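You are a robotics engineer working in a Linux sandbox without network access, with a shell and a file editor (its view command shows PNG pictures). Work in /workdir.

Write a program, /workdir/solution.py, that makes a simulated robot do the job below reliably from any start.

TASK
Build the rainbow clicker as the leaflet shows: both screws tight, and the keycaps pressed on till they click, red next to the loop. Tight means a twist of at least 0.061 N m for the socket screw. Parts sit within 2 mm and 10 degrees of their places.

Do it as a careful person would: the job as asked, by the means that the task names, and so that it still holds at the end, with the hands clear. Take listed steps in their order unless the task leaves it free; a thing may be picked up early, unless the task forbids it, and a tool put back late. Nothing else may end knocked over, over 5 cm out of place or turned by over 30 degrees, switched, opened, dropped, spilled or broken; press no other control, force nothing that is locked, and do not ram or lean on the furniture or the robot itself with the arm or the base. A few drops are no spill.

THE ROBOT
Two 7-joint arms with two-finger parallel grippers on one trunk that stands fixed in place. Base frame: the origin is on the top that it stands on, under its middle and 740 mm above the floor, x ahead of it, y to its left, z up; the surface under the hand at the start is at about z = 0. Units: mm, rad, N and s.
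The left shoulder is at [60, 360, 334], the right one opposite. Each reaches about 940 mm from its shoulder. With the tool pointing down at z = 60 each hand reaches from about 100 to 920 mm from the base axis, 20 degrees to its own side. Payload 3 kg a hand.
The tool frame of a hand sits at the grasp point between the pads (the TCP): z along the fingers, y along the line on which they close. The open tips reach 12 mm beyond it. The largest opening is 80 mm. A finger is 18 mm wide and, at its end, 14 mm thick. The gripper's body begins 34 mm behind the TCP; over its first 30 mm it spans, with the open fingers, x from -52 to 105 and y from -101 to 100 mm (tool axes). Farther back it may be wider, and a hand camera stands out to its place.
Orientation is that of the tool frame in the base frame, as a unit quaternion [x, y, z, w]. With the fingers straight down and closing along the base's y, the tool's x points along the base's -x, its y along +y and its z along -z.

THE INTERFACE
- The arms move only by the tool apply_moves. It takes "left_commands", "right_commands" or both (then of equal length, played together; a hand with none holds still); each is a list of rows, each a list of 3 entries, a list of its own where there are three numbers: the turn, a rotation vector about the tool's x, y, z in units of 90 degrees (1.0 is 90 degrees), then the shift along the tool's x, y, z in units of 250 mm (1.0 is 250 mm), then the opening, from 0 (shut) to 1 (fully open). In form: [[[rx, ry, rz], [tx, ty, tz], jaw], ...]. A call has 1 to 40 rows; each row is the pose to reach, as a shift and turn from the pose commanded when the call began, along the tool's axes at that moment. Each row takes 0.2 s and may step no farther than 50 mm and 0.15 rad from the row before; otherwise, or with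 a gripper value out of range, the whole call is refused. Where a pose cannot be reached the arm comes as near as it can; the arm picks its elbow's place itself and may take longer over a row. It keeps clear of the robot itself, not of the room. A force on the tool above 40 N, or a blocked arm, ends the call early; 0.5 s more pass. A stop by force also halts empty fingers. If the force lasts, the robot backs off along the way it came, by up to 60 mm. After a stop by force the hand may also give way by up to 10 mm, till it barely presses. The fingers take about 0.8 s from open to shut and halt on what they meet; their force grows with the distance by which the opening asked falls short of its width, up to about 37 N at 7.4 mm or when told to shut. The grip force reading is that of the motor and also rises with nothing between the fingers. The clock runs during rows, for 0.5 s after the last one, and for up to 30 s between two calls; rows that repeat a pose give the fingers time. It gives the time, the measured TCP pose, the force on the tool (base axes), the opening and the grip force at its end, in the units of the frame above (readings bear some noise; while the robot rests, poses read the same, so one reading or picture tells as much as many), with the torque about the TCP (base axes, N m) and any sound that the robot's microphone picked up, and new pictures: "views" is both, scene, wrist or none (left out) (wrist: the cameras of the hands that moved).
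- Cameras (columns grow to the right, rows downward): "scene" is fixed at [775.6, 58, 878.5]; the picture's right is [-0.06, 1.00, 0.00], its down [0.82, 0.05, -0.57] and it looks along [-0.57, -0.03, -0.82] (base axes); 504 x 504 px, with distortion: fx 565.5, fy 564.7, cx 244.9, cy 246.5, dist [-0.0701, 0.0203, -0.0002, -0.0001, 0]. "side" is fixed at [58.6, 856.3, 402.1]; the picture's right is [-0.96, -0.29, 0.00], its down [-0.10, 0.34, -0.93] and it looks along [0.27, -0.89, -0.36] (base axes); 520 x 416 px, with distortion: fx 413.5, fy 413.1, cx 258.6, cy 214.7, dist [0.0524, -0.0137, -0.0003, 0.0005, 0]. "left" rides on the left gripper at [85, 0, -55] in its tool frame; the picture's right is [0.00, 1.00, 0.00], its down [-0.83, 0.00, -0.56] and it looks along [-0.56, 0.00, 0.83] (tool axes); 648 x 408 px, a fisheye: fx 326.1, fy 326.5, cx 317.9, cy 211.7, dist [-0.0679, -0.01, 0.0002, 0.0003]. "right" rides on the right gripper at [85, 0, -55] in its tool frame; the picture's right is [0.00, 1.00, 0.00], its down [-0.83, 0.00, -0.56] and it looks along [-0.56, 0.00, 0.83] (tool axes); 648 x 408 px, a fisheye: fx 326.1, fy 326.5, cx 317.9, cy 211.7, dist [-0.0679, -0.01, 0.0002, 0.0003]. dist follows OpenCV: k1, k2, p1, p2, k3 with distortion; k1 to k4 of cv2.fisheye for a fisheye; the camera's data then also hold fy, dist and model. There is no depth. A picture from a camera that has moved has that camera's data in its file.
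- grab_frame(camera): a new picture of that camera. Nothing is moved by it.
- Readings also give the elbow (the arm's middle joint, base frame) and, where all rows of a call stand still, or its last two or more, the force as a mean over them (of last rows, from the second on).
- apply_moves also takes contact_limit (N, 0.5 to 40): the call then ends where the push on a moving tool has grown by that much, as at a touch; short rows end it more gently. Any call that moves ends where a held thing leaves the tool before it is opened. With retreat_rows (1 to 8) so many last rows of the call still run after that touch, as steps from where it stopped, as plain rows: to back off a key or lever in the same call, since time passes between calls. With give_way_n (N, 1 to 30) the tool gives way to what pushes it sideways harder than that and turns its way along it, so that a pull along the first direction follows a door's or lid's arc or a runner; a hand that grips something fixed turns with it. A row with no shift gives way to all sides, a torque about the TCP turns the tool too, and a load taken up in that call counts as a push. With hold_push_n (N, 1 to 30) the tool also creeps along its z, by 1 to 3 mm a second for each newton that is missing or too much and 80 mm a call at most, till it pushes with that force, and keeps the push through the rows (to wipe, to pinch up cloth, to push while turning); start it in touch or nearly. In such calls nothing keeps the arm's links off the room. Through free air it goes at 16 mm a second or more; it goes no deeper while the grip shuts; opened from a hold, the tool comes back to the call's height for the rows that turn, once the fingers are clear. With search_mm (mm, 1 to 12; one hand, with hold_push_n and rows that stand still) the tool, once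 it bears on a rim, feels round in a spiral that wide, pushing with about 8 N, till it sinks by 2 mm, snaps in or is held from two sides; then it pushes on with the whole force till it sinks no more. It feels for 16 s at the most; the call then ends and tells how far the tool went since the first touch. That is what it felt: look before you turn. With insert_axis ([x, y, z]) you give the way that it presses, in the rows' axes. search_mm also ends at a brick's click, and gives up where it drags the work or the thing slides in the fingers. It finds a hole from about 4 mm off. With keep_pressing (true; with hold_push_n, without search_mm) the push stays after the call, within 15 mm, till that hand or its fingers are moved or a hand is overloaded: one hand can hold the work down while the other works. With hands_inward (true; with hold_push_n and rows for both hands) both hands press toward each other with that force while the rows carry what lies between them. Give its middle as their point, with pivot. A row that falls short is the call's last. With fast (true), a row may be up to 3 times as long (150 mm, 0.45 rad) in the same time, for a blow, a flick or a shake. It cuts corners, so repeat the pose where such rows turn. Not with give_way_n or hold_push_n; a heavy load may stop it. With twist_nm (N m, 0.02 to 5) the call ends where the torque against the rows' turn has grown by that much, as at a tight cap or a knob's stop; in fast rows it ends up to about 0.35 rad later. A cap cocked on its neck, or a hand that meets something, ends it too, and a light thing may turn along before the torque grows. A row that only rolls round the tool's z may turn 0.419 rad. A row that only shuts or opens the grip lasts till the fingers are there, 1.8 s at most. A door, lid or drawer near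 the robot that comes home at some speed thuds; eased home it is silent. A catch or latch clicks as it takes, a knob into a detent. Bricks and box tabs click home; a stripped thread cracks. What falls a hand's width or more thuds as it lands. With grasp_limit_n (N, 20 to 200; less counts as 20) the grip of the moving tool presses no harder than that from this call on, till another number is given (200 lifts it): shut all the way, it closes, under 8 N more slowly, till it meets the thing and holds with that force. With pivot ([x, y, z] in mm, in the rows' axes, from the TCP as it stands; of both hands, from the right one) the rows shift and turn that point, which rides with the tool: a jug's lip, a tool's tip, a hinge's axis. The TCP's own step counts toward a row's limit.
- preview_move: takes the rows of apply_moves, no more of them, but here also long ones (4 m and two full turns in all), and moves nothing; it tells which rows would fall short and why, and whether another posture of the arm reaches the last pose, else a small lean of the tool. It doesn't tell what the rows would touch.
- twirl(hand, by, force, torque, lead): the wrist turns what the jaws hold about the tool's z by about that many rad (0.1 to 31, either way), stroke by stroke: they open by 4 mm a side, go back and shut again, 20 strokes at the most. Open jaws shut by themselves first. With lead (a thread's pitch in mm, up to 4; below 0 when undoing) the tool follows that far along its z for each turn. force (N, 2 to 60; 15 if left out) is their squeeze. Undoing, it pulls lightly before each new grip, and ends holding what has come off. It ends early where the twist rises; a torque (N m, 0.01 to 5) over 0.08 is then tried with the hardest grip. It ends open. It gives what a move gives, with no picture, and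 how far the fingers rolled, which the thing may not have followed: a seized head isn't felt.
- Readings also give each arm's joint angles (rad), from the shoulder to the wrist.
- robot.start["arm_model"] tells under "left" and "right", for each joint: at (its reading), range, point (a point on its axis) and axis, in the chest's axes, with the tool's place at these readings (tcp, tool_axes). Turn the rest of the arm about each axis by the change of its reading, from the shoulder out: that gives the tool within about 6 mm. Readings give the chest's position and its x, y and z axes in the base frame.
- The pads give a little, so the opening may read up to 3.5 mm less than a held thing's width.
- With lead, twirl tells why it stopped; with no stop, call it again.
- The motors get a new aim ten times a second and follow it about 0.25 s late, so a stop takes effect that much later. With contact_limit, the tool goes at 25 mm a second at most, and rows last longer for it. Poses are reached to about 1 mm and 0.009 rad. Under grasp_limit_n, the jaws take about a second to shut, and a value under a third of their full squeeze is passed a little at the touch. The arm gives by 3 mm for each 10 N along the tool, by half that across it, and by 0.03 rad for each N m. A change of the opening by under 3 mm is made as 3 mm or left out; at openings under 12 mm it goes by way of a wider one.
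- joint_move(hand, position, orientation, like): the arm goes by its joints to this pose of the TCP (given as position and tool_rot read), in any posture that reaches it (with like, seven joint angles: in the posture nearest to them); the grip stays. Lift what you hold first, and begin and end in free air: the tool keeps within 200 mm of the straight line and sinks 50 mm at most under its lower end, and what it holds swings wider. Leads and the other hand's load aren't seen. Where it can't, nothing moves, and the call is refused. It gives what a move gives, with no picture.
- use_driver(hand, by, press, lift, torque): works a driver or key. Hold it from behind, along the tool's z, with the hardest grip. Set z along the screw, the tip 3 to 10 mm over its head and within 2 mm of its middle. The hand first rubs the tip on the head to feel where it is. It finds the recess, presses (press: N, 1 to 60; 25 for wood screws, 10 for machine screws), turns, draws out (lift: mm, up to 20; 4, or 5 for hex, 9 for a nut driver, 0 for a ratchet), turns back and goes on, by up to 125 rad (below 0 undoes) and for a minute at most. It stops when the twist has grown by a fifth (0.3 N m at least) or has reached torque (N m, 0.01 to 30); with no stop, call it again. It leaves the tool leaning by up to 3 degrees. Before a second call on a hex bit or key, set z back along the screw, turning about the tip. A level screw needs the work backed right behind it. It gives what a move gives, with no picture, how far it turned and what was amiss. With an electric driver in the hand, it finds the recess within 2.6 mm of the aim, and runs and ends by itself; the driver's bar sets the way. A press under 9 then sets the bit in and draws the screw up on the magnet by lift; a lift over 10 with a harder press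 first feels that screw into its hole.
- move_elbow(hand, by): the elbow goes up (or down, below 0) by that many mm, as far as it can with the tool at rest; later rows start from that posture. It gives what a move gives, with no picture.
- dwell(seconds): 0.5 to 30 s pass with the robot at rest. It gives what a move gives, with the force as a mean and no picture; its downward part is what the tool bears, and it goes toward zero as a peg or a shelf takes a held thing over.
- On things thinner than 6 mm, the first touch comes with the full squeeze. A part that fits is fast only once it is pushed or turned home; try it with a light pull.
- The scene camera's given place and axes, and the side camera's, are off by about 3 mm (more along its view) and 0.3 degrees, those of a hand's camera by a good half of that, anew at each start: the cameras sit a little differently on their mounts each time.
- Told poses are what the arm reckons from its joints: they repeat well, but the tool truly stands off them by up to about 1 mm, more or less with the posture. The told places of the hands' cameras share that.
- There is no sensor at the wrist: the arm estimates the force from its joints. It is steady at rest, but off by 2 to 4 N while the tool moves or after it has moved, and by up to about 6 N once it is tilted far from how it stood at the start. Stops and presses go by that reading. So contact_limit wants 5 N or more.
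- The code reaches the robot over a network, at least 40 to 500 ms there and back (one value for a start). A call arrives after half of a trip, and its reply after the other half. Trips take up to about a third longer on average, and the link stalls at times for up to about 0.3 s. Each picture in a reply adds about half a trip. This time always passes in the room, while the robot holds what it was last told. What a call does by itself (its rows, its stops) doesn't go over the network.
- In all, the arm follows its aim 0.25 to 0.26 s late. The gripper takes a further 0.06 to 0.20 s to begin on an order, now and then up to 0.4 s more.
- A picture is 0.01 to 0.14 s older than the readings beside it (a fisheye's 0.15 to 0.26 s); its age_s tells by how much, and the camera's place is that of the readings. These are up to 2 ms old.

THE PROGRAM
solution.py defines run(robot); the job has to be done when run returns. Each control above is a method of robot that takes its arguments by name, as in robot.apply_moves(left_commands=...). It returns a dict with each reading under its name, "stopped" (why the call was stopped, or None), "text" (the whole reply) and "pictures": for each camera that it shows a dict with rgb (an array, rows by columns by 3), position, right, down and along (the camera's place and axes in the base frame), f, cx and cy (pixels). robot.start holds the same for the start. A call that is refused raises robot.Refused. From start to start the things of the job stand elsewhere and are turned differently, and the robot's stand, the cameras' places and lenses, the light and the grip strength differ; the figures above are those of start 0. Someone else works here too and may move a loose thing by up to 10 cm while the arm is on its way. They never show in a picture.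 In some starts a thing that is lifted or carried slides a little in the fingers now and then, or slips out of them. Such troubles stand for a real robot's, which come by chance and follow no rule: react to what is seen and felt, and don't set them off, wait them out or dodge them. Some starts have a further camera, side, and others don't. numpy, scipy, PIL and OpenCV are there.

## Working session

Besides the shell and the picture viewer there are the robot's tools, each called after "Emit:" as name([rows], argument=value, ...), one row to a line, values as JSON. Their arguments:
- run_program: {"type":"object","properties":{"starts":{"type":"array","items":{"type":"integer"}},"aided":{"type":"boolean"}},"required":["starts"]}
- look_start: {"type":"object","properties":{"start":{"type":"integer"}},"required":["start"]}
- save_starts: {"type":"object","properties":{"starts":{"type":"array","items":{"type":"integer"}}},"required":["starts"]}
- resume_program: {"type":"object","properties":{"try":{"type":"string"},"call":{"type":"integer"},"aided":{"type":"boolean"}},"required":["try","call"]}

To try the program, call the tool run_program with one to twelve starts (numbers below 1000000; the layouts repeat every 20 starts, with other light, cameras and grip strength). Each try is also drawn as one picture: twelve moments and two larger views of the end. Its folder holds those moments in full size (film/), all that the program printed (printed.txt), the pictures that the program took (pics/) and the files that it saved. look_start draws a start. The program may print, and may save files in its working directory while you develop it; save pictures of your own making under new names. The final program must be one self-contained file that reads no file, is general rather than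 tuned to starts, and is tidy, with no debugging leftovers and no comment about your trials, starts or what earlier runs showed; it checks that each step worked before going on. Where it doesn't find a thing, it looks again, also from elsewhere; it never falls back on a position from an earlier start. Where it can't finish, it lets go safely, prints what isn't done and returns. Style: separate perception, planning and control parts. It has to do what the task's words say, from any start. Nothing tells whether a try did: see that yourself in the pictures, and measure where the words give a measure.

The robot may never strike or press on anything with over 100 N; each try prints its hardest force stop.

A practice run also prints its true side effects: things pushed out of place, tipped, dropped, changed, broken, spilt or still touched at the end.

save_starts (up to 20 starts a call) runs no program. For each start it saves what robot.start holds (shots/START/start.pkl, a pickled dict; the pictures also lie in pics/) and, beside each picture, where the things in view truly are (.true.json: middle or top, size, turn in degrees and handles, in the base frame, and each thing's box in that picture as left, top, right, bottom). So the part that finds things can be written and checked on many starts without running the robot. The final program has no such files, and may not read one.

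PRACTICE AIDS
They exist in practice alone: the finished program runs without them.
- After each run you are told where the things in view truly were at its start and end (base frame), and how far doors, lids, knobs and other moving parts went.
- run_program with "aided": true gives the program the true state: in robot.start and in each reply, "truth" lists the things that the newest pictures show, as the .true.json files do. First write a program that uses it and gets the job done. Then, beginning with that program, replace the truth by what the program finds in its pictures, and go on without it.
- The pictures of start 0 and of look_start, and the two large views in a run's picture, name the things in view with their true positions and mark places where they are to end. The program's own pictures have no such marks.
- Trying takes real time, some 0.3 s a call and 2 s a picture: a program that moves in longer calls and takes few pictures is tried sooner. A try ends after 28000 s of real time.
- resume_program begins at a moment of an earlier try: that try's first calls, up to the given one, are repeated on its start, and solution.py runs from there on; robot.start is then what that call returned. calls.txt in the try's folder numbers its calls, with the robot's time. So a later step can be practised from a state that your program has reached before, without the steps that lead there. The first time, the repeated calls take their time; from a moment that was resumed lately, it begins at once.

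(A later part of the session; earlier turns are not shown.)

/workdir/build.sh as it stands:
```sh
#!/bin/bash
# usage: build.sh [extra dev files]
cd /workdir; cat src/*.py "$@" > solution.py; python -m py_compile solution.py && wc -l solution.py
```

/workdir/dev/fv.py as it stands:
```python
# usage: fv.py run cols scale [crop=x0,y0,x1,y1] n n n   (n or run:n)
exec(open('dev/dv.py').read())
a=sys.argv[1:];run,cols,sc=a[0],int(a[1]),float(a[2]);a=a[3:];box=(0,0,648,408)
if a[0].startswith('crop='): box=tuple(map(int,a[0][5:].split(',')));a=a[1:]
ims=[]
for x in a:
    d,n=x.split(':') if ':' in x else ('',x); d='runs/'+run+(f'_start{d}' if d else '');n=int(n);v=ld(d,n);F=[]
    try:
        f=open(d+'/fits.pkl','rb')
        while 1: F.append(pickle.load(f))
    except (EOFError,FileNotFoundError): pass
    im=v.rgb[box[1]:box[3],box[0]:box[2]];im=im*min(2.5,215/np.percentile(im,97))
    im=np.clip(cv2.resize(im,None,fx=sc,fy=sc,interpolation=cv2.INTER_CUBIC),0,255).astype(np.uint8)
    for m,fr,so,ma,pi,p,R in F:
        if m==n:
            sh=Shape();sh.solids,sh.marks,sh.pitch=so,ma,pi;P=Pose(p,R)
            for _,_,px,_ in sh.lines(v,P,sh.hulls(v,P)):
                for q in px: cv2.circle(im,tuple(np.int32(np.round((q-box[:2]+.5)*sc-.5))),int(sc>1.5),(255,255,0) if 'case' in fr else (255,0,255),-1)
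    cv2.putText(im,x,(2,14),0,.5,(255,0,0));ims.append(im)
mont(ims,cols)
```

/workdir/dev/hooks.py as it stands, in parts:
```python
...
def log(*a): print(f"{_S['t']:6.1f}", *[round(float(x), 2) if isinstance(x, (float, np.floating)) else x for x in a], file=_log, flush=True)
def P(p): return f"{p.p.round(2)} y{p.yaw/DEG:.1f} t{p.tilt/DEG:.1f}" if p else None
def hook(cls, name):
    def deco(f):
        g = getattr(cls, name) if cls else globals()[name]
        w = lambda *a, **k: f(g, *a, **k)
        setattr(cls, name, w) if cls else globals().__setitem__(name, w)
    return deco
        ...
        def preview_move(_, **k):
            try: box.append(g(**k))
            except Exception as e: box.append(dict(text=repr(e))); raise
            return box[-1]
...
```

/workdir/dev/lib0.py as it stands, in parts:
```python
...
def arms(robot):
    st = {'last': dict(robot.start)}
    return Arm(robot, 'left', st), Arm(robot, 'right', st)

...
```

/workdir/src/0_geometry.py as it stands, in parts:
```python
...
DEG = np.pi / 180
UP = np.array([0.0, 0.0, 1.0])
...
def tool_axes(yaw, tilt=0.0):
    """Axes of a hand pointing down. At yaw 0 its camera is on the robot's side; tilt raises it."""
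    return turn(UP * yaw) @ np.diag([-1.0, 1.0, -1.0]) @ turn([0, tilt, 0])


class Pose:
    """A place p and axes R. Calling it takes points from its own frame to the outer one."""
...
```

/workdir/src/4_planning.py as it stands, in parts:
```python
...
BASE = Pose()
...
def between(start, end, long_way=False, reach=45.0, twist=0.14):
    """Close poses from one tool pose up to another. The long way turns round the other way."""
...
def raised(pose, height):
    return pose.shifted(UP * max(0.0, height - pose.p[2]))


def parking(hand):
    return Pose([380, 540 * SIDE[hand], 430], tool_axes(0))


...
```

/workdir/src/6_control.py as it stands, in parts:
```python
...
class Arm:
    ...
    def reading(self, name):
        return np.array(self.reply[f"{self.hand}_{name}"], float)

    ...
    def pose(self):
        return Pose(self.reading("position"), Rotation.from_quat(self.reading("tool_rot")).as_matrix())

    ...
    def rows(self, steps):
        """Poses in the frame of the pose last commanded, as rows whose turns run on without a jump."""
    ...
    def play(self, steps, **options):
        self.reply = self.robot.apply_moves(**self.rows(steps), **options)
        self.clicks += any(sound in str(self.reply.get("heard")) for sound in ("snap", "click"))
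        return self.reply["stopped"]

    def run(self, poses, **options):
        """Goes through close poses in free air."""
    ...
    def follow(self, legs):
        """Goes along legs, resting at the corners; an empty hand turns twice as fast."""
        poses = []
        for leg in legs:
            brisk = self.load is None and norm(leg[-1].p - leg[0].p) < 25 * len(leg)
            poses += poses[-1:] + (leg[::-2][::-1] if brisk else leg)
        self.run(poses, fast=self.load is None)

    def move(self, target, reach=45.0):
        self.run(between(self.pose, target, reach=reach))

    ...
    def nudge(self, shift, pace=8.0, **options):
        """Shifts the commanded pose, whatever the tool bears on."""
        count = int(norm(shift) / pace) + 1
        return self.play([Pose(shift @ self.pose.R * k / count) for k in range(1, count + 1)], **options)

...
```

```bash
cd /workdir; awk '/STEP 9/{f=1} f' runs/023_start0/log.txt | head -12 | cut -c1-200;  awk '/STEP 9/{f=1} f' runs/023_start4/log.txt | head -12 | cut -c1-200; awk '/STEP 6/{f=1} f' runs/023_start9/log.txt | head -40 | cut -c1-200; python dev/fv.py 023 3 1.6 crop=190,90,450,330 0:70 0:71 0:72 4:75 4:76 4:77
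```

```text
 689.3 STEP 9 insert_screw 94.0 real 737
 692.1   take see the screw left c0 [404.41 177.18  49.12] y120.0 t150.0 [ 0.   0.4  0.5  2.4 -0.6  1.  -0. ] cpu0.1
 696.2   take see the screw left c25 [400.1  174.49  69.79] y30.0 t165.0 [-0.8  0.5  1.1  2.6 -0.5  0.5 -1.9] cpu0.2
 706.6   take see the screw left c25 [340.49 197.9   69.79] y-60.0 t165.0 [-1.   0.8  1.4  2.7 -1.2  1.1 -2.8] cpu0.5
 707.5   fit screw [70, 71, 72] [370.6  205.89   9.76] y28.0 t80.0 s0.46 True TRUE [ 0.1  0.2 -0.2] y-95.0 t80
 707.5 SETBACK found no way to take the screw v72
 707.5 SETBACK found no way to get at the screw v72
 719.3   take see the screw left c0 [418.11 232.93  49.12] y-150.0 t150.0 [-0.7  0.5  0.8  2.5 -0.1  0.7  0.7] cpu0.4
 727.3   take see the screw left c25 [352.39 174.09  69.8 ] y-30.0 t165.0 [-0.4  0.2  0.9  2.7 -0.3  0.6 -2.9] cpu0.3
 730.4   take see the screw left c25 [374.21 255.52  69.8 ] y-0.0 t165.0 [-0.5  0.2  0.8  2.8 -0.1  0.5 -2.8] cpu0.1
 731.4 SETBACK found no way to take the screw v75
 731.4 SETBACK found no way to get at the screw v75
 646.0 STEP 9 insert_screw 94.0 real 715
 648.8   take see the screw left c0 [428.   105.18  41.05] y90.0 t150.0 [-0.   0.6  0.7  2.2 -0.9  1.1 -0.2] cpu0.1
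 654.1   take see the screw left c26 [401.1  113.57  61.72] y-30.0 t165.0 [-0.6  0.7  1.1  2.4 -0.9  0.9 -2.4] cpu0.1
 657.0   take see the screw left c33 [446.1  108.49  61.72] y30.0 t165.0 [-0.6  0.7  1.   2.4 -0.6  0.6 -1.7] cpu0.1
 657.8   fit screw [75, 76, 77] [421.62 133.86   1.69] y78.8 t80.0 s0.46 True TRUE [-1.2  1.  -0.1] y-160.0 t80
 657.8 SETBACK found no way to take the screw v77
 657.8 SETBACK found no way to get at the screw v77
 664.5   take see the screw left c0 [423.54  98.7   41.05] y90.0 t150.0 [ 0.2  0.6  0.6  2.2 -0.8  1.  -0.2] cpu0.1
 669.2   take see the screw left c25 [396.63 107.09  61.72] y-30.0 t165.0 [-0.5  0.7  1.1  2.4 -0.8  0.9 -2.5] cpu0.1
 672.1   take see the screw left c31 [419.13 140.98  61.72] y30.0 t165.0 [-0.7  0.6  1.   2.5 -0.6  0.5 -1.8] cpu0.1
 672.9 SETBACK found no way to take the screw v80
 672.9 SETBACK found no way to get at the screw v80
 435.9 STEP 6 insert_switch 65.0 real 425
 435.9 SETBACK found no way to park v43
 442.6    posture right True [ 0.28 -0.51  0.78  2.64  0.44  0.92 -0.83] [-0.51 -0.61  0.    2.4   0.    1.35 -0.51] [-0.52 -0.61  0.01  2.4   0.01  1.35 -0.52]
 446.7   take see the switch left c19 [187.37 503.65  63.7 ] y-120.0 t120.0 [-0.7  0.3 -0.2  2.6  0.2  1.2 -0. ] cpu0.9
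 453.9   take see the switch left c20 [186.15 336.07  63.7 ] y150.0 t120.0 [-0.1  0.3  0.4  2.8 -0.3  1.1  0.1] cpu0.6
 464.9   take see the switch right c0 [ 436.82 -192.     50.97] y180.0 t150.0 [-0.2  0.5  0.5  2.3 -0.1  0.9  0.4] cpu0.1
 472.6   take see the switch right c41 [ 387.71 -121.73  107.41] y30.0 t165.0 [-0.3  0.2  0.9  2.5 -0.2  0.8 -2.9] cpu0.2
 484.2   take see the switch right c20 [ 213.   -488.74   63.7 ] y90.0 t120.0 [-1.8  0.4  0.6  2.7  0.2  1.1  0.3] cpu0.6
 496.6    posture right True [-1.75 -0.51  0.6   2.66  0.48  1.98  0.13] [ 0.69 -0.63  0.03  2.84 -0.3   1.94 -0.3 ] [ 0.68 -0.64  0.04  2.84 -0.3   1.94 -0.3 ]
 496.6    preview no right [ 191.37 -334.35   63.7 ] y-120.0 t120.0 : row 4, 5, 6, 7 (row 4: the arm would meet the robot's body; short by 23.0 mm and 0.0 rad; no clear po
 496.6    preview no right [ 191.37 -334.35   63.7 ] y-120.0 t120.0 : row 6, 7, 8, 9 (row 6: the arm would meet the robot's body; short by 23.0 mm and 0.0 rad; no clear po
 496.6    preview no right [ 191.37 -334.35   63.7 ] y-120.0 t120.0 : row 7, 8, 9, 10 (row 7: the arm would meet the robot's body; short by 23.0 mm and 0.0 rad; no clear p
 499.1    posture right True [ 0.68 -0.64  0.04  2.84 -0.3   1.94 -0.3 ] [ 0.62 -0.64  0.1   2.84 -0.28  1.93 -0.33] [ 0.63 -0.64  0.09  2.84 -0.29  1.93 -0.33]
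 499.1    preview no right [ 191.37 -334.35   63.7 ] y-120.0 t120.0 : row 4, 5, 6, 7 (row 4: the arm would meet the robot's body; short by 25.0 mm and 0.0 rad; no clear po
 499.1    preview no right [ 191.37 -334.35   63.7 ] y-120.0 t120.0 : row 6, 7, 8, 9 (row 6: the arm would meet the robot's body; short by 23.0 mm and 0.0 rad; no clear po
 499.1    preview no right [ 191.37 -334.35   63.7 ] y-120.0 t120.0 : row 7, 8, 9, 10 (row 7: the arm would meet the robot's body; short by 23.0 mm and 0.0 rad; no clear p
 501.8    posture right True [ 0.63 -0.64  0.09  2.84 -0.29  1.93 -0.33] [ 0.75 -0.63 -0.03  2.84 -0.31  1.95 -0.27] [ 0.73 -0.64 -0.01  2.84 -0.31  1.95 -0.27]
 501.8    preview no right [ 191.37 -334.35   63.7 ] y-120.0 t120.0 : row 4, 5, 6, 7 (row 4: the arm would meet the robot's body; short by 23.0 mm and 0.0 rad; no clear po
 501.8    preview no right [ 191.37 -334.35   63.7 ] y-120.0 t120.0 : row 6, 7, 8, 9 (row 6: the arm would meet the robot's body; short by 24.0 mm and 0.0 rad; no clear po
 501.8    preview no right [ 191.37 -334.35   63.7 ] y-120.0 t120.0 : row 7, 8, 9, 10 (row 7: the arm would meet the robot's body; short by 23.0 mm and 0.0 rad; no clear p
 505.3    posture right True [ 0.73 -0.64 -0.01  2.84 -0.31  1.95 -0.27] [ 0.05 -0.67  0.    2.78  0.04  1.82  0.05] [ 0.05 -0.67 -0.    2.77  0.04  1.82  0.05]
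 507.4   take see the switch right c20 [ 215.76 -343.     83.25] y180.0 t135.0 [ 0.1 -0.   0.   2.9  0.1  1.   0. ] cpu3.8
 528.5    posture right True [-0.12 -0.65 -0.31  2.4  -0.18  1.37 -0.34] [-0.51 -0.61  0.    2.4   0.    1.35 -0.51] [-0.52 -0.61  0.    2.4   0.    1.35 -0.52]
 548.2   take see the switch left c19 [199.65 479.37  63.7 ] y-150.0 t120.0 [-0.5  0.3 -0.1  2.7 -0.1  1.2 -0. ] cpu0.5
 552.4   take see the switch left c26 [ 65.   520.74  63.7 ] y-90.0 t120.0 [-1.   0.3 -0.5  2.7  0.2  1.2 -0.2] cpu0.1
 561.7   take see the switch left c20 [253.15 260.81  63.7 ] y-150.0 t120.0 [-0.6  0.4  0.6  2.7  0.4  1.1  0.3] cpu1.1
 568.0   take see the switch left c23 [136.81 170.85  63.7 ] y120.0 t120.0 [ 0.2  0.5  0.8  2.6 -0.3  1.3  0.4] cpu1.5
 569.1   fit switch [60, 61] [148.42 272.11  -3.66] y7.9 t0.0 s0.59 False TRUE [-0.4 -0.1 -0.6] y-83.0 t0
 577.8   take see the switch left c45 [190.15 369.93  63.7 ] y-150.0 t120.0 [-0.6  0.2  0.2  2.8  0.1  1.1  0.1] cpu0.3
 578.8   fit switch [60, 61, 62] [148.54 272.12  -3.66] y8.0 t0.0 s0.54 False TRUE [-0.5 -0.1 -0.6] y-83.0 t0
 588.4    preview no right [150.   229.18  46.63] y90.0 t150.0 : row 17, 18, 19, 20 (row 17: the arm would meet the other arm; short by 9.0 mm and 0.052 rad; another 
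 588.4    preview no right [150.   229.18  46.63] y90.0 t150.0 : row 17, 18, 19, 20 (row 17: the arm would meet the other arm; short by 9.0 mm and 0.052 rad; another 
 595.7   take see the switch right c35 [188.82 251.59  46.63] y150.0 t150.0 [0.6 0.8 0.7 2.  0.1 0.4 1.5] cpu2.6
 597.5   fit switch [60, 61, 62, 63] [148.24 272.04  -3.66] y7.9 t0.0 s0.54 False TRUE [-0.2 -0.  -0.6] y-83.0 t0
 597.5 SETBACK found no way to take the switch v63
 597.5    preview no right [148.92 272.13  15.47] y-172.1 t150.0 : row 2, 3, 4, 5, 6, 7, 8, 9, 10 (row 2: the arm would meet the robot's body; short by 7.0 mm and 0.105
 597.5    preview no right [148.92 272.13  15.47] y-172.1 t150.0 : row 12, 13, 14 (row 12: the arm would meet the robot's body; short by 24.0 mm and 0.0 rad; no clear p
 597.5    preview no right [148.92 272.13  15.47] y-172.1 t150.0 : row 12, 13, 14 (row 12: the arm would meet the robot's body; short by 22.0 mm and 0.017 rad; no clear
 597.5    preview no right [148.26 271.89  14.48] y-82.1 t165.0 : row 17, 18, 19 (row 17: the arm would meet the other arm; short by 26.0 mm and 0.0 rad; no clear post
 597.5    preview no right [148.26 271.89  14.48] y-82.1 t165.0 : row 16, 17, 18 (row 16: the arm would meet the other arm; short by 40.0 mm and 0.105 rad; no clear po
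```

View /workdir/pics/a.png

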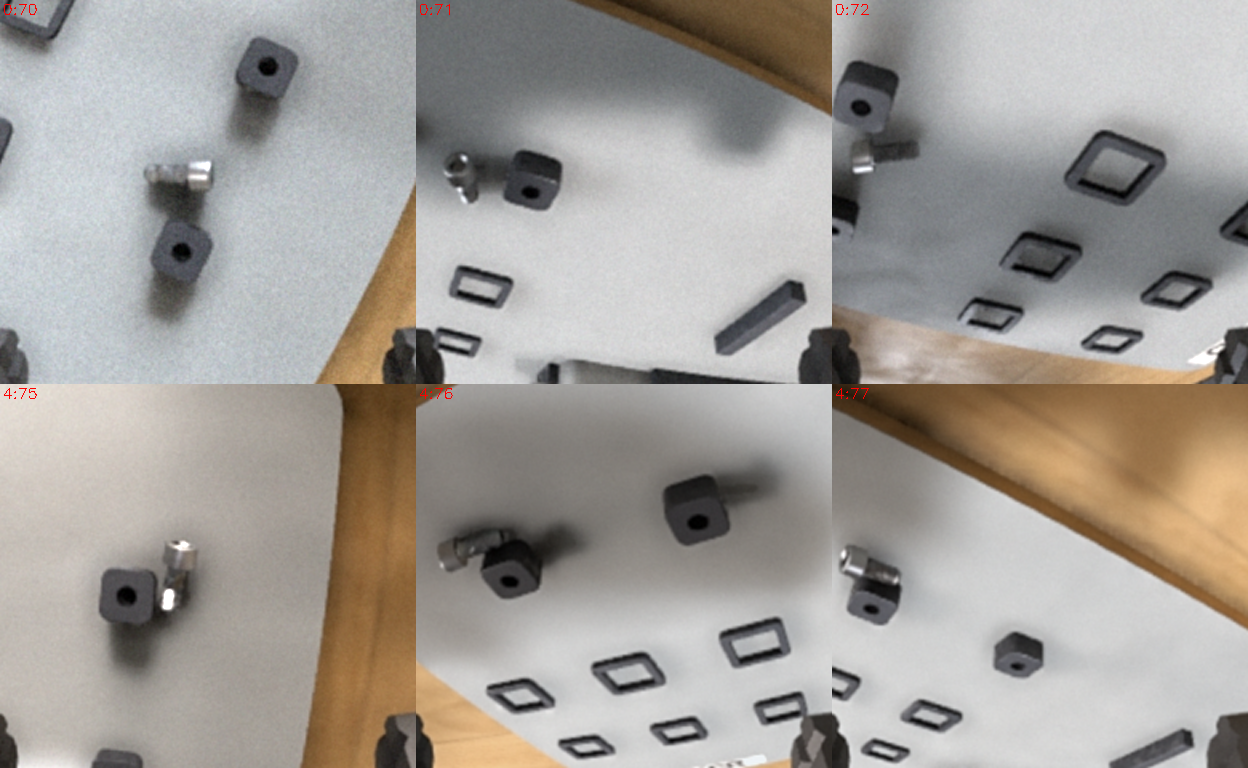

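```bash
cd /workdir; cat > /tmp/x.py <<'E'
@hook(Job, 'steps')
def _(f, s):
    def ex():
        for arm in s.arms.values():
            above = raised(arm.pose, 345)
            arm.follow([between(arm.pose, above), between(above, parking(arm.hand))])
        a = s.arms['right']; D = []
        def rec(tag):
            D.append((tag, a.pose.p, a.pose.R, a.joints)); log(tag, P(a.pose), a.joints, a.reading('elbow'))
        rec('park')
        for k in range(3): a.play([BASE]*5); rec('still')
        for k in range(4): a.nudge(UP*30*(-1)**k, pace=40); rec('ud1')
        for k in range(4): a.nudge(UP*30*(-1)**k, pace=3); rec('ud10')
        for yaw in (0, -85, 85, 170):
            T_ = Pose([288, -135, 200], tool_axes(yaw*DEG))
            for p in between(a.pose, T_): a.run([p]); D.append(('row', a.pose.p, a.pose.R, a.joints))
            rec(f'at{yaw}')
            for k in range(4): a.nudge(UP*30*(-1)**k, pace=3); rec('ud10')
            for d in ([0,0,100],[0,0,-140],[-150,0,0],[0,-200,0],[-150,-150,0]):
                r = s.robot.preview_move(**a.rows([Pose(np.array(d)*k/10 @ a.pose.R) for k in range(1,11)])); log('  pv', d, r['text'][:330].replace('\n',' '))
            t = a.reply['time_s']
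            try: a.reply = s.robot.move_elbow(hand='right', by=150); log(a.reply['time_s']-t, a.reply['text'][:200].replace('\n',' '))
            except Exception as e: log(repr(e))
            rec('elbow')
            for k in range(2): a.nudge(UP*30*(-1)**k, pace=3); rec('ud10')
            if yaw == -85: a.move(Pose([288, -135, 200], tool_axes(0)))
        log(r)
        pickle.dump((D, s.robot.start['arm_model']), open('D.pkl','wb'))
    return [('x', ex)]
E
./build.sh dev/hooks.py /tmp/x.py
```

```text
2312 solution.py
```

Emit:
run_program(starts=[3], aided=true)

```text
start 3: the program ran to its end; ended at 45 s after 28 calls; force stops 0; side effects: none; picture: runs/024_start3/film.png
truly, at the start (base frame, mm): key switch middle [270.0, 170.0, 13.0], turned 34.0 degrees; key switch middle [237.0, 123.0, 13.0], turned -41.0 degrees; key switch middle [166.0, 235.0, 5.0], turned 146.0 degrees; key switch middle [444.0, -240.0, 13.0], turned -31.0 degrees; key switch middle [341.0, 130.0, 13.0], turned -85.0 degrees; key switch middle [198.0, 56.0, 5.0], turned -11.0 degrees; top plate middle [374.0, -89.0, 16.0], turned -84.0 degrees; keycap middle [369.0, -290.0, 10.0], turned -74.0 degrees; keycap middle [292.0, -372.0, 9.0], turned -139.0 degrees; keycap middle [364.0, -246.0, 10.0], turned -81.0 degrees; keycap middle [302.0, -224.0, 10.0], turned -88.0 degrees; keycap middle [397.0, -348.0, 10.0], turned -55.0 degrees; keycap middle [239.0, -326.0, 8.0], turned 82.0 degrees; socket screw middle [457.0, 137.0, -1.0], turned 136.0 degrees; socket screw middle [417.0, 27.0, 7.0], turned -107.0 degrees; hex screwdriver middle [442.0, -318.0, 56.0], turned -84.0 degrees
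truly, at the end (base frame, mm): key switch middle [270.0, 170.0, 13.0], turned 34.0 degrees; key switch middle [237.0, 123.0, 13.0], turned -41.0 degrees; key switch middle [166.0, 235.0, 5.0], turned 146.0 degrees; key switch middle [444.0, -240.0, 13.0], turned -31.0 degrees; key switch middle [341.0, 130.0, 13.0], turned -85.0 degrees; key switch middle [198.0, 56.0, 5.0], turned -11.0 degrees; top plate middle [374.0, -89.0, 16.0], turned -84.0 degrees; keycap middle [369.0, -290.0, 10.0], turned -74.0 degrees; keycap middle [292.0, -372.0, 9.0], turned -139.0 degrees; keycap middle [364.0, -246.0, 10.0], turned -81.0 degrees; keycap middle [302.0, -224.0, 10.0], turned -88.0 degrees; keycap middle [397.0, -348.0, 10.0], turned -55.0 degrees; keycap middle [239.0, -326.0, 8.0], turned 82.0 degrees; socket screw middle [457.0, 137.0, -1.0], turned 136.0 degrees; socket screw middle [417.0, 27.0, 7.0], turned -107.0 degrees; clicker case middle [284.0, -90.0, 13.0], turned -84.0 degrees
CRASH AttributeError("'Job' object has no attribute 'robot'")
```

```bash
cd /workdir; sed -i 's/s\.robot/a.robot/g' /tmp/x.py; ./build.sh dev/hooks.py /tmp/x.py
```

```text
2312 solution.py
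```

Emit:
run_program(starts=[3], aided=true)

```text
start 3: the program ran to its end; ended at 137 s after 106 calls; force stops 0; side effects: none; picture: runs/025_start3/film.png
truly, at the start (base frame, mm): key switch middle [270.0, 170.0, 13.0], turned 34.0 degrees; key switch middle [237.0, 123.0, 13.0], turned -41.0 degrees; key switch middle [166.0, 235.0, 5.0], turned 146.0 degrees; key switch middle [444.0, -240.0, 13.0], turned -31.0 degrees; key switch middle [341.0, 130.0, 13.0], turned -85.0 degrees; key switch middle [198.0, 56.0, 5.0], turned -11.0 degrees; top plate middle [374.0, -89.0, 16.0], turned -84.0 degrees; keycap middle [369.0, -290.0, 10.0], turned -74.0 degrees; keycap middle [292.0, -372.0, 9.0], turned -139.0 degrees; keycap middle [364.0, -246.0, 10.0], turned -81.0 degrees; keycap middle [302.0, -224.0, 10.0], turned -88.0 degrees; keycap middle [397.0, -348.0, 10.0], turned -55.0 degrees; keycap middle [239.0, -326.0, 8.0], turned 82.0 degrees; socket screw middle [457.0, 137.0, -1.0], turned 136.0 degrees; socket screw middle [417.0, 27.0, 7.0], turned -107.0 degrees; hex screwdriver middle [442.0, -318.0, 56.0], turned -84.0 degrees
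truly, at the end (base frame, mm): key switch middle [270.0, 170.0, 13.0], turned 34.0 degrees; key switch middle [237.0, 123.0, 13.0], turned -41.0 degrees; key switch middle [166.0, 235.0, 5.0], turned 146.0 degrees; key switch middle [444.0, -240.0, 13.0], turned -31.0 degrees; key switch middle [341.0, 130.0, 13.0], turned -85.0 degrees; key switch middle [198.0, 56.0, 5.0], turned -11.0 degrees; top plate middle [374.0, -89.0, 16.0], turned -84.0 degrees; keycap middle [369.0, -290.0, 10.0], turned -74.0 degrees; keycap middle [292.0, -372.0, 9.0], turned -139.0 degrees; keycap middle [364.0, -246.0, 10.0], turned -81.0 degrees; keycap middle [302.0, -224.0, 10.0], turned -88.0 degrees; keycap middle [397.0, -348.0, 10.0], turned -55.0 degrees; keycap middle [239.0, -326.0, 8.0], turned 82.0 degrees; socket screw middle [457.0, 137.0, -1.0], turned 136.0 degrees; socket screw middle [417.0, 27.0, 7.0], turned -107.0 degrees; clicker case middle [284.0, -90.0, 13.0], turned -84.0 degrees
The clicker is built.
```

```bash
cd /workdir; cut -c8-330 runs/025_start3/log.txt
```

```text
STEP 0 ex  real 0
park [ 380.2 -540.3  429.4] y-179.9 t180.0 [-0.23 -0.63 -0.23  2.4  -0.14  1.36 -0.38] [ -61.9 -351.   637.1]
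still [ 380.3 -540.   429.5] y-179.9 t179.9 [-0.23 -0.63 -0.22  2.4  -0.14  1.36 -0.38] [ -61.9 -351.   637.1]
still [ 380.3 -540.   429.4] y-179.9 t179.9 [-0.23 -0.63 -0.22  2.4  -0.14  1.36 -0.38] [ -61.9 -351.   637.1]
still [ 380.3 -540.1  429.5] y-179.9 t179.9 [-0.23 -0.63 -0.23  2.4  -0.14  1.36 -0.38] [ -61.9 -351.   637.1]
ud1 [ 380.  -540.1  459.5] y-179.9 t179.8 [-0.22 -0.63 -0.22  2.32 -0.13  1.43 -0.38] [ -61.  -351.1  636.8]
ud1 [ 379.6 -539.4  429.7] y-179.9 t179.9 [-0.23 -0.63 -0.22  2.4  -0.14  1.36 -0.38] [ -62.9 -349.9  637. ]
ud1 [ 380.1 -540.2  460.4] y-179.9 t179.7 [-0.22 -0.63 -0.22  2.32 -0.13  1.44 -0.38] [ -61.  -350.9  637. ]
ud1 [ 379.4 -539.3  429.7] y-179.9 t179.9 [-0.23 -0.63 -0.22  2.4  -0.14  1.36 -0.38] [ -62.8 -350.   637.1]
ud10 [ 379.6 -540.   459.8] y-179.9 t179.8 [-0.22 -0.63 -0.22  2.32 -0.13  1.44 -0.38] [ -60.9 -351.   637.1]
ud10 [ 380.  -539.9  430. ] y-179.9 t179.9 [-0.23 -0.63 -0.22  2.4  -0.14  1.36 -0.38] [ -62. -351.  637.]
ud10 [ 379.4 -540.1  460.1] y-179.9 t179.8 [-0.22 -0.63 -0.22  2.32 -0.13  1.44 -0.38] [ -61.1 -350.9  637. ]
ud10 [ 379.9 -539.5  429.8] y-179.9 t179.9 [-0.23 -0.63 -0.22  2.4  -0.14  1.36 -0.38] [ -61.9 -351.   636.9]
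at0 [ 288.2 -134.2  200.1] y179.8 t179.7 [ 0.29 -0.55  0.58  2.92  0.43  0.74  0.47] [ -55.  -347.1  639.1]
ud10 [ 288.5 -134.3  231. ] y179.9 t179.9 [ 0.3  -0.64  0.54  2.89  0.42  0.86  0.47] [ -79.1 -358.9  629. ]
ud10 [ 288.5 -134.5  200.9] y179.9 t179.9 [ 0.29 -0.55  0.58  2.92  0.43  0.74  0.47] [ -55.9 -348.   639.2]
ud10 [ 288.1 -134.4  230.8] y179.9 t179.9 [ 0.29 -0.65  0.56  2.89  0.43  0.87  0.46] [ -81.9 -356.   628. ]
ud10 [ 288.7 -134.8  200.3] y179.9 t179.9 [ 0.28 -0.56  0.59  2.92  0.45  0.74  0.46] [ -57.2 -346.1  638. ]
  pv [0, 0, 100] every row is in reach
  pv [0, 0, -140] every row is in reach
  pv [-150, 0, 0] right hand would fall short: row 10 (row 10: joint 2, 4 at its end (1 is at the shoulder); short by 8.0 mm and 0.0 rad; no clear posture reaches the last pose from here; it does with the tool turned by [-0.262, 0.0, 0.0] rad about the base axes)
  pv [0, -200, 0] right hand would fall short: row 7, 8, 9, 10 (row 7: the arm would meet the robot's body; short by 4.0 mm and 0.0 rad; no clear posture reaches the last pose from here; it does with the tool turned by [-0.192, 0.192, 0.0] rad about the base axes)
  pv [-150, -150, 0] right hand would fall short: row 4, 5, 6, 7, 8, 9, 10 (row 4: joint 2, 4 at its end (1 is at the shoulder); short by 8.0 mm and 0.0 rad; no clear posture reaches the last pose from here)
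1.7 time_s: 46.7 left_position: [380.3, 539.9, 429.7] left_tool_rot: [0.0, 1.0, 0.0, 0.0] left_contact_force: [0.5, -0.1, -0.2] left_torque: [-0.18, 0.07, 0.03] left_grip_width: 80.1 left_finger_force: 0.
elbow [ 288.6 -134.9  200.2] y179.9 t179.9 [ 0.37 -0.53  0.49  2.93  0.37  0.72  0.52] [ -45.  -359.1  643.1]
ud10 [ 288.  -134.7  230.2] y179.9 t179.9 [ 0.37 -0.62  0.46  2.9   0.35  0.84  0.52] [ -69.  -371.1  634. ]
ud10 [ 288.3 -134.7  200.5] y179.9 t179.9 [ 0.37 -0.53  0.49  2.93  0.37  0.73  0.52] [ -44.9 -359.   643. ]
at-85 [ 287.9 -134.7  199.6] y94.9 t179.8 [ 0.12 -0.62  0.78  2.91  0.61  0.81  1.83] [ -82.  -319.2  624.9]
ud10 [ 287.4 -134.8  229.3] y95.2 t179.8 [ 0.14 -0.71  0.72  2.88  0.58  0.92  1.83] [-105.2 -326.9  614. ]
ud10 [ 287.9 -134.6  199.9] y95.2 t179.8 [ 0.12 -0.62  0.78  2.91  0.61  0.81  1.83] [ -82. -319.  625.]
ud10 [ 287.7 -134.7  229.4] y95.2 t179.8 [ 0.14 -0.71  0.72  2.88  0.58  0.92  1.83] [-105. -328.  614.]
ud10 [ 287.8 -134.7  199.5] y95.2 t179.8 [ 0.12 -0.62  0.77  2.91  0.61  0.8   1.83] [ -82.1 -320.   626. ]
  pv [0, 0, 100] every row is in reach
  pv [0, 0, -140] every row is in reach
  pv [-150, 0, 0] right hand would fall short: row 10 (row 10: joint 2, 4 at its end (1 is at the shoulder); short by 16.0 mm and 0.0 rad; no clear posture reaches the last pose from here; it does with the tool turned by [-0.017, 0.262, 0.0] rad about the base axes)
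  pv [0, -200, 0] right hand would fall short: row 7, 8, 9, 10 (row 7: the arm would meet the robot's body; short by 6.0 mm and 0.0 rad; no clear posture reaches the last pose from here; it does with the tool turned by [-0.017, 0.262, 0.0] rad about the base axes)
  pv [-150, -150, 0] right hand would fall short: row 4, 5, 6, 7, 8, 9, 10 (row 4: joint 2, 4 at its end (1 is at the shoulder); short by 9.0 mm and 0.0 rad; no clear posture reaches the last pose from here)
1.7 time_s: 74.0 left_position: [380.3, 539.9, 429.7] left_tool_rot: [-0.001, 1.0, 0.0, 0.0] left_contact_force: [0.4, 0.0, -0.2] left_torque: [-0.17, 0.07, 0.02] left_grip_width: 80.1 left_finger_force: 
elbow [ 287.9 -134.6  199.6] y95.2 t179.8 [ 0.33 -0.54  0.54  2.93  0.41  0.74  1.96] [ -51.  -352.   641.1]
ud10 [ 287.8 -134.6  229.6] y95.2 t179.8 [ 0.2  -0.68  0.65  2.88  0.52  0.9   1.88] [ -93.9 -340.1  621. ]
ud10 [ 287.7 -134.7  199.8] y95.2 t179.8 [ 0.19 -0.59  0.7   2.92  0.54  0.78  1.87] [ -71.1 -331.   631.9]
at85 [ 288.4 -134.6  200.9] y-95.1 t179.8 [ 0.7  -0.49  0.09  2.94  0.07  0.69 -0.75] [  -1.9 -403.   651.9]
ud10 [ 288.6 -134.2  231.1] y-95.2 t179.8 [ 0.7  -0.57  0.09  2.9   0.07  0.81 -0.75] [ -21.1 -420.1  645.2]
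ud10 [ 288.3 -134.7  200.3] y-95.2 t179.8 [ 0.7  -0.49  0.09  2.94  0.07  0.69 -0.75] [  -2.  -403.   651.9]
ud10 [ 288.5 -134.3  230.4] y-95.2 t179.8 [ 0.7  -0.57  0.09  2.91  0.07  0.81 -0.75] [ -21.  -420.   645.1]
ud10 [ 288.3 -134.4  200.5] y-95.2 t179.8 [ 0.7  -0.48  0.09  2.94  0.07  0.69 -0.75] [  -1.9 -403.2  651.9]
  pv [0, 0, 100] every row is in reach
  pv [0, 0, -140] every row is in reach
  pv [-150, 0, 0] right hand would fall short: row 10 (row 10: joint 2, 4 at its end (1 is at the shoulder); short by 8.0 mm and 0.0 rad; no clear posture reaches the last pose from here; it does with the tool turned by [-0.209, -0.175, 0.0] rad about the base axes)
  pv [0, -200, 0] right hand would fall short: row 8, 9, 10 (row 8: the arm would meet the robot's body; short by 22.0 mm and 0.0 rad; no clear posture reaches the last pose from here; it does with the tool turned by [-0.017, -0.262, 0.0] rad about the base axes)
  pv [-150, -150, 0] right hand would fall short: row 4, 5, 6, 7, 8, 9, 10 (row 4: joint 2, 4 at its end (1 is at the shoulder); short by 7.0 mm and 0.0 rad; no clear posture reaches the last pose from here)
1.4 time_s: 103.9 left_position: [380.3, 539.9, 429.7] left_tool_rot: [-0.001, 1.0, 0.0, 0.0] left_contact_force: [0.2, 0.3, -0.2] left_torque: [-0.21, 0.06, 0.0] left_grip_width: 80.1 left_finger_force: 
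elbow [ 288.3 -134.4  200.7] y-95.2 t179.8 [ 0.7  -0.48  0.09  2.94  0.07  0.69 -0.75] [  -1.9 -403.2  651.9]
ud10 [ 288.5 -134.   230.7] y-95.2 t179.8 [ 0.7  -0.57  0.09  2.9   0.07  0.81 -0.75] [ -21.1 -420.   644.9]
ud10 [ 288.3 -134.6  200.2] y-95.2 t179.8 [ 0.7  -0.48  0.09  2.94  0.07  0.69 -0.75] [  -2. -403.  652.]
at170 [ 288.3 -135.2  200.6] y-10.1 t179.7 [ 0.96 -0.49 -0.22  2.94 -0.16  0.7  -2.08] [  28.9 -435.   650. ]
ud10 [ 288.  -135.3  230.3] y-10.2 t179.7 [ 0.96 -0.58 -0.2   2.9  -0.15  0.81 -2.07] [  13.  -454.9  643.1]
ud10 [ 287.8 -134.8  200.3] y-10.2 t179.7 [ 0.96 -0.49 -0.21  2.94 -0.15  0.7  -2.08] [  28.9 -434.   650.9]
ud10 [ 288.3 -134.6  230.8] y-10.2 t179.7 [ 0.96 -0.58 -0.2   2.9  -0.15  0.82 -2.07] [  12.8 -455.1  643.1]
ud10 [ 288.3 -134.6  200.4] y-10.2 t179.7 [ 0.96 -0.49 -0.21  2.94 -0.15  0.7  -2.08] [  28.9 -433.9  650.8]
  pv [0, 0, 100] every row is in reach
  pv [0, 0, -140] every row is in reach
  pv [-150, 0, 0] right hand would fall short: row 10 (row 10: joint 2, 4 at its end (1 is at the shoulder); short by 14.0 mm and 0.0 rad; no clear posture reaches the last pose from here; it does with the tool turned by [0.262, -0.052, 0.0] rad about the base axes)
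  pv [0, -200, 0] right hand would fall short: row 7, 8, 9, 10 (row 7: the arm would meet the robot's body; short by 4.0 mm and 0.0 rad; no clear posture reaches the last pose from here; it does with the tool turned by [0.157, -0.209, 0.0] rad about the base axes)
  pv [-150, -150, 0] right hand would fall short: row 4, 5, 6, 7, 8, 9, 10 (row 4: the arm would meet the robot's body; short by 21.0 mm and 0.0 rad; no clear posture reaches the last pose from here)
1.4 time_s: 130.9 left_position: [380.3, 539.9, 429.7] left_tool_rot: [-0.001, 1.0, 0.0, 0.0] left_contact_force: [0.2, -0.1, -0.3] left_torque: [-0.16, 0.05, 0.0] left_grip_width: 80.1 left_finger_force:
elbow [ 288.3 -134.6  200.6] y-10.2 t179.7 [ 0.96 -0.49 -0.21  2.94 -0.15  0.7  -2.08] [  28.9 -433.9  650.8]
ud10 [ 288.1 -134.9  230.2] y-10.2 t179.7 [ 0.96 -0.58 -0.2   2.9  -0.15  0.81 -2.08] [  13. -455.  643.]
ud10 [ 288.2 -135.2  200.1] y-10.2 t179.7 [ 0.96 -0.49 -0.21  2.94 -0.15  0.7  -2.08] [  29.  -434.   650.9]
{'stopped': None, 'text': "right hand would fall short: row 4, 5, 6, 7, 8, 9, 10 (row 4: the arm would meet the robot's body; short by 21.0 mm and 0.0 rad; no clear posture reaches the last pose from here)", 'right hand would fall short': "row 4, 5, 6, 7, 8, 9, 10 (row 4: the arm would meet the robot's body; short by 21.0
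STEP 1 withdraw  real 87
```

```bash
cd /workdir; awk '/STEP 5/{f=1} f' runs/023_start1/log.txt | grep -v "take see\|  pick\|way to take" | head -42 | cut -c1-170; python dev/fv.py 023 4 1.2 crop=190,90,450,380 1:46 1:47 1:48 1:49 1:50 1:51 1:52 1:53
```

```text
 380.7 STEP 5 insert_switch 39.0 real 390
 380.7 SETBACK found no way to park v45
 386.8    posture right True [ 0.25 -0.57  0.83  2.66  0.51  0.95 -0.84] [-0.51 -0.61  0.    2.4  -0.    1.35 -0.51] [-0.52 -0.61  0.01  2.4   0.    1.35 -0.51]
 396.2   fit switch [46, 47] [285.1  272.62   6.94] y-84.8 t123.0 s0.63 True TRUE [ 0.6  0.6 -0.9] y-85.0 t123
 400.7   take get at the switch left c311 [284.49 279.3    7.68] y80.9 t180.0 [-0.4  0.2  0.4  3.  -1.6  0.1 -0.2] cpu1.8
 407.1     grip 14.8 [ 1.2  0.4 -0.4] 30.1
 414.5   take lay the switch down left c232 [312.73 296.07  15.76] y60.0 t136.0 [-0.   0.2  0.5  2.9 -1.5  0.9 -0.1] cpu3.1
 417.7     press 4 went 4.1 to 11.27 [-0.7 -0.5  0.7] 14.8
 428.2   fit switch [49, 50] [312.63 298.39   3.92] y-110.7 t100.0 s0.60 True TRUE [ 0.1  0.  -0.3] y-112.0 t100
 431.3   take get at the switch left c278 [315.37 305.62   9.61] y69.3 t165.0 [-0.3  0.2  0.3  2.9 -1.6  0.3 -0.3] cpu0.3
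 439.3     grip 15.0 [0.2 0.4 0.1] 30.0
 445.9   take lay the switch down left c202 [315.   295.46  15.76] y90.0 t136.0 [-0.   0.3  0.5  2.8 -1.   1.  -0.1] cpu2.9
 449.2     press 4 went 4.0 to 11.07 [0.1 0.9 0.1] 15.0
 458.3   fit switch [52, 53] [314.7  297.69   3.92] y-87.4 t100.0 s0.62 True TRUE [-0.3  0.2 -0.3] y-88.0 t100
 461.5   take get at the switch left c291 [314.3  305.41   9.61] y78.3 t165.0 [-0.3  0.2  0.4  2.9 -1.5  0.3 -0.3] cpu0.7
 470.3     grip 14.8 [ 0.3  0.8 -0.5] 29.8
 476.6   take lay the switch down left c203 [315.   295.63  15.76] y90.0 t136.0 [-0.   0.3  0.5  2.8 -1.   0.9 -0.1] cpu2.8
 479.8     press 4 went 3.7 to 12.07 [ 0.   0.6 -0.3] 14.8
 489.0   fit switch [55, 56] [320.99 296.98   3.92] y-56.7 t100.0 s0.53 True TRUE [ 0.   0.4 -0.3] y-58.0 t100
 386.8    posture right False [-0.52 -0.61  0.01  2.4   0.    1.35 -0.51] [ 1.85  0.81 -0.82  1.24  0.06  1.37  1.71] [-0.52 -0.61  0.01  2.4   0.    1.35 -0.51]
 386.8    posture right False [-0.52 -0.61  0.01  2.4   0.    1.35 -0.51] [ 1.48  0.75 -0.13  1.13 -0.63  1.57 -1.13] [-0.52 -0.61  0.01  2.4   0.    1.35 -0.51]
 386.8    posture right False [-0.52 -0.61  0.01  2.4   0.    1.35 -0.51] [ 1.39  0.66 -0.09  1.22 -0.45  1.44 -1.18] [-0.52 -0.61  0.01  2.4   0.    1.35 -0.51]
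 503.1    posture left True [-0.52 -0.62  0.    2.4   0.    1.35 -0.51] [ 0.44 -0.71  0.07  2.8  -0.38  1.39 -0.82] [ 0.43 -0.71  0.07  2.8  -0.38  1.38 -0.82]
 508.2   take get at the switch left c347 [316.75 302.89  10.6 ] y97.5 t150.0 [ 0.2  0.2  0.1  2.9 -1.   0.6 -0.2] cpu2.9
 513.5     grip 14.8 [0.7 0.  0.1] 30.4
 519.5   take lay the switch down left c246 [315.   296.06  15.76] y90.0 t136.0 [ 0.4  0.2  0.2  2.8 -1.   0.9 -0.1] cpu3.2
 522.7     press 4 went 3.7 to 11.87 [ 0.   0.9 -0.6] 14.8
 532.8   fit switch [58, 59] [315.4  297.18   6.94] y-73.4 t123.0 s0.44 True TRUE [-0.2  0.3 -0.9] y-74.0 t123
 537.2   take get at the switch left c370 [313.46 303.46   9.61] y80.8 t165.0 [ 0.1  0.1 -0.   2.9 -1.3  0.3 -0.3] cpu0.5
 546.5     grip 14.8 [ 0.7  0.4 -0.3] 30.0
 552.5   take lay the switch down left c275 [315.   295.13  15.76] y90.0 t136.0 [ 0.4  0.2  0.1  2.8 -0.9  0.9 -0.1] cpu2.8
 555.8     press 4 went 3.7 to 11.77 [-0.8 -0.7 -0.7] 14.8
 558.4 SETBACK cannot get the switch to lie well v60
 566.4   fit switch [61, 62] [314.12 299.28   6.94] y-80.8 t123.0 s0.41 True TRUE [ 0.1  0.  -0.9] y-81.0 t123
 570.7   take get at the switch left c360 [313.03 305.76   9.61] y84.9 t165.0 [ 0.2  0.1 -0.1  2.9 -1.3  0.3 -0.3] cpu0.5
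 576.2     grip 14.5 [0.3 0.8 0.1] 29.9
 582.2   take lay the switch down left c274 [315.   295.11  15.76] y90.0 t136.0 [ 0.5  0.2  0.1  2.8 -0.9  0.9 -0.1] cpu2.8
 585.4     press 4 went 4.3 to 11.07 [-0.4  1.6  0. ] 14.5
 595.4   fit switch [64, 65] [313.86 290.95   3.92] y-85.1 t100.0 s0.59 True TRUE [-0.1 -0.1 -0.3] y-85.0 t100
 599.7   take get at the switch left c291 [313.16 298.66   9.61] y80.6 t165.0 [ 0.2  0.1 -0.1  2.9 -1.3  0.3 -0.3] cpu1.9
 606.0     grip 14.8 [-0.2  1.4 -0.3] 29.8
 612.0   take lay the switch down left c204 [315.   294.43  15.76] y90.0 t136.0 [ 0.5  0.2  0.   2.8 -0.9  0.8 -0.1] cpu2.8
```

View /workdir/pics/a.png

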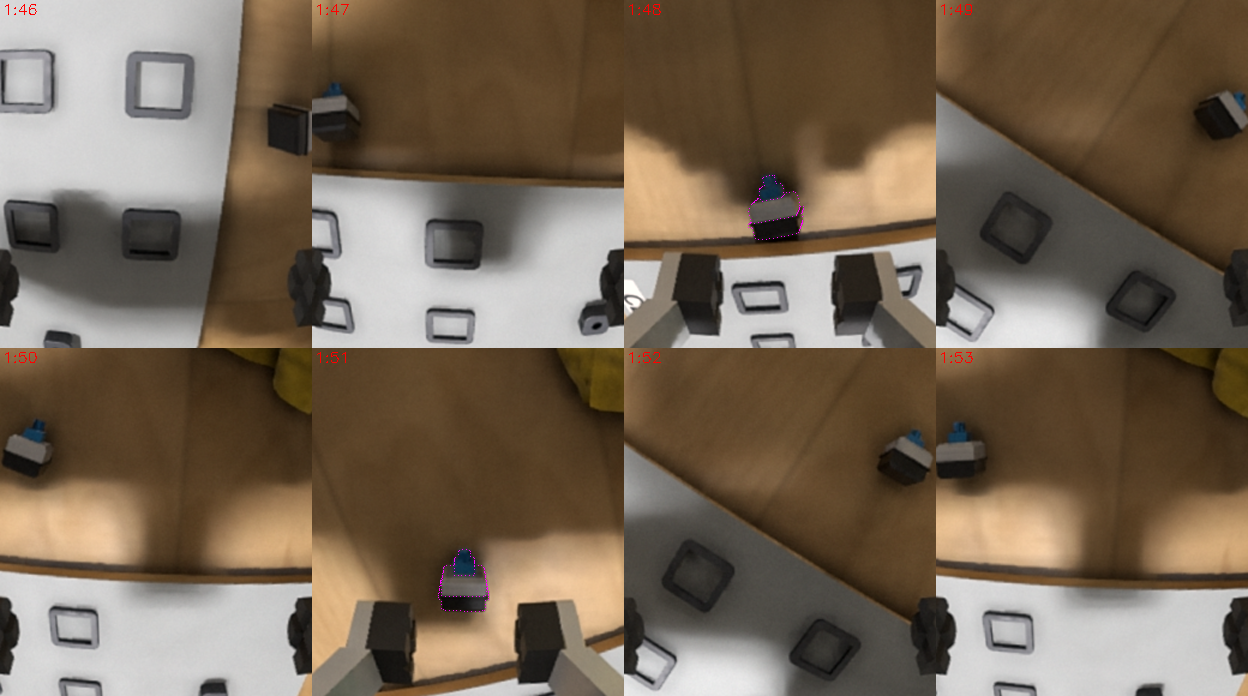

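```bash
cd /workdir; awk '/ 597.5 SETBACK found no way to take/{f=1} f' runs/023_start9/log.txt | awk '/get at the switch v63/{exit} 1' | sed -E 's/row [0-9, ]+\(row [0-9]+: the arm would meet//' | cut -c8-170 | awk '{k=$1$2$3$4$5$6$7$8$9; if(!(k in s)){s[k]=1; print}}' | head -50; python dev/fv.py 023 2 1 9:60 9:61 9:62 9:63
```

```text
SETBACK found no way to take the switch v63
   preview no right [148.92 272.13  15.47] y-172.1 t150.0 :  the robot's body; short by 7.0 mm and 0.105
   preview no right [148.26 271.89  14.48] y-82.1 t165.0 :  the other arm; short by 26.0 mm and 0.0 rad; no clear post
   preview no right [148.32 271.41  15.43] y-82.1 t151.0 :  the robot's body; short by 4.0 mm and 0.0 rad; no clear po
   preview no right [150.06 272.29  15.49] y-172.1 t136.0 :  the robot's body; short by 8.0 mm and 0.12
   preview no right [148.16 271.35  15.47] y83.5 t150.0 :  the robot's body; short by 79.0 mm and 0.262 rad; no clear pos
   preview no right [148.38 272.02  14.72] y-6.5 t165.0 :  the robot's body; short by 36.0 mm and 0.052 rad; no clear pos
   preview no right [148.93 270.33  15.49] y112.2 t136.0 :  the robot's body; short by 37.0 mm and 0.0 rad; no clear posture r
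   preview no right [191.6 251.3 300. ] y149.6 t150.1 :  the other arm; short by 41.0 mm and 0.0 rad; no clear posture 
   posture right False [0.28 0.33 0.97 1.96 0.3  0.92 1.56] [1.19 0.49 0.06 1.48 0.44 1.44 0.99] [0.28 0.33 0.97 1.96 0.3  0.92 1.56]
   preview no right [148.29 271.9   14.48] y-67.8 t165.0 :  the other arm; short by 14.0 mm and 0.0 rad; no clear 
   preview no right [150.07 271.83  15.49] y173.5 t136.0 :  the other arm; short by 41.0 mm and 0.07 rad; n
   preview no right [148.38 271.99  14.2 ] y-17.9 t165.0 :  the other arm; short by 37.0 mm and 0.279 rad; no clea
   preview no right [148.47 271.45  15.43] y-67.8 t151.0 :  the other arm; short by 2.0 
   preview no right [148.32 271.91  14.54] y-56.4 t165.0 :  the other arm; short by 14.0 mm and 0.0 rad; no clear 
   preview no right [149.99 271.47  15.49] y162.1 t136.0 :  the other arm; short by 40.0 mm and 0.052 rad; 
   preview no right [148.59 271.51  15.43] y-56.4 t151.0 :  the other arm; short by 38.0 mm and 0.122 rad;
   preview no right [149.26 270.5   15.49] y123.6 t136.0 :  the other arm; short by 6.0 mm and 0.017 rad
```

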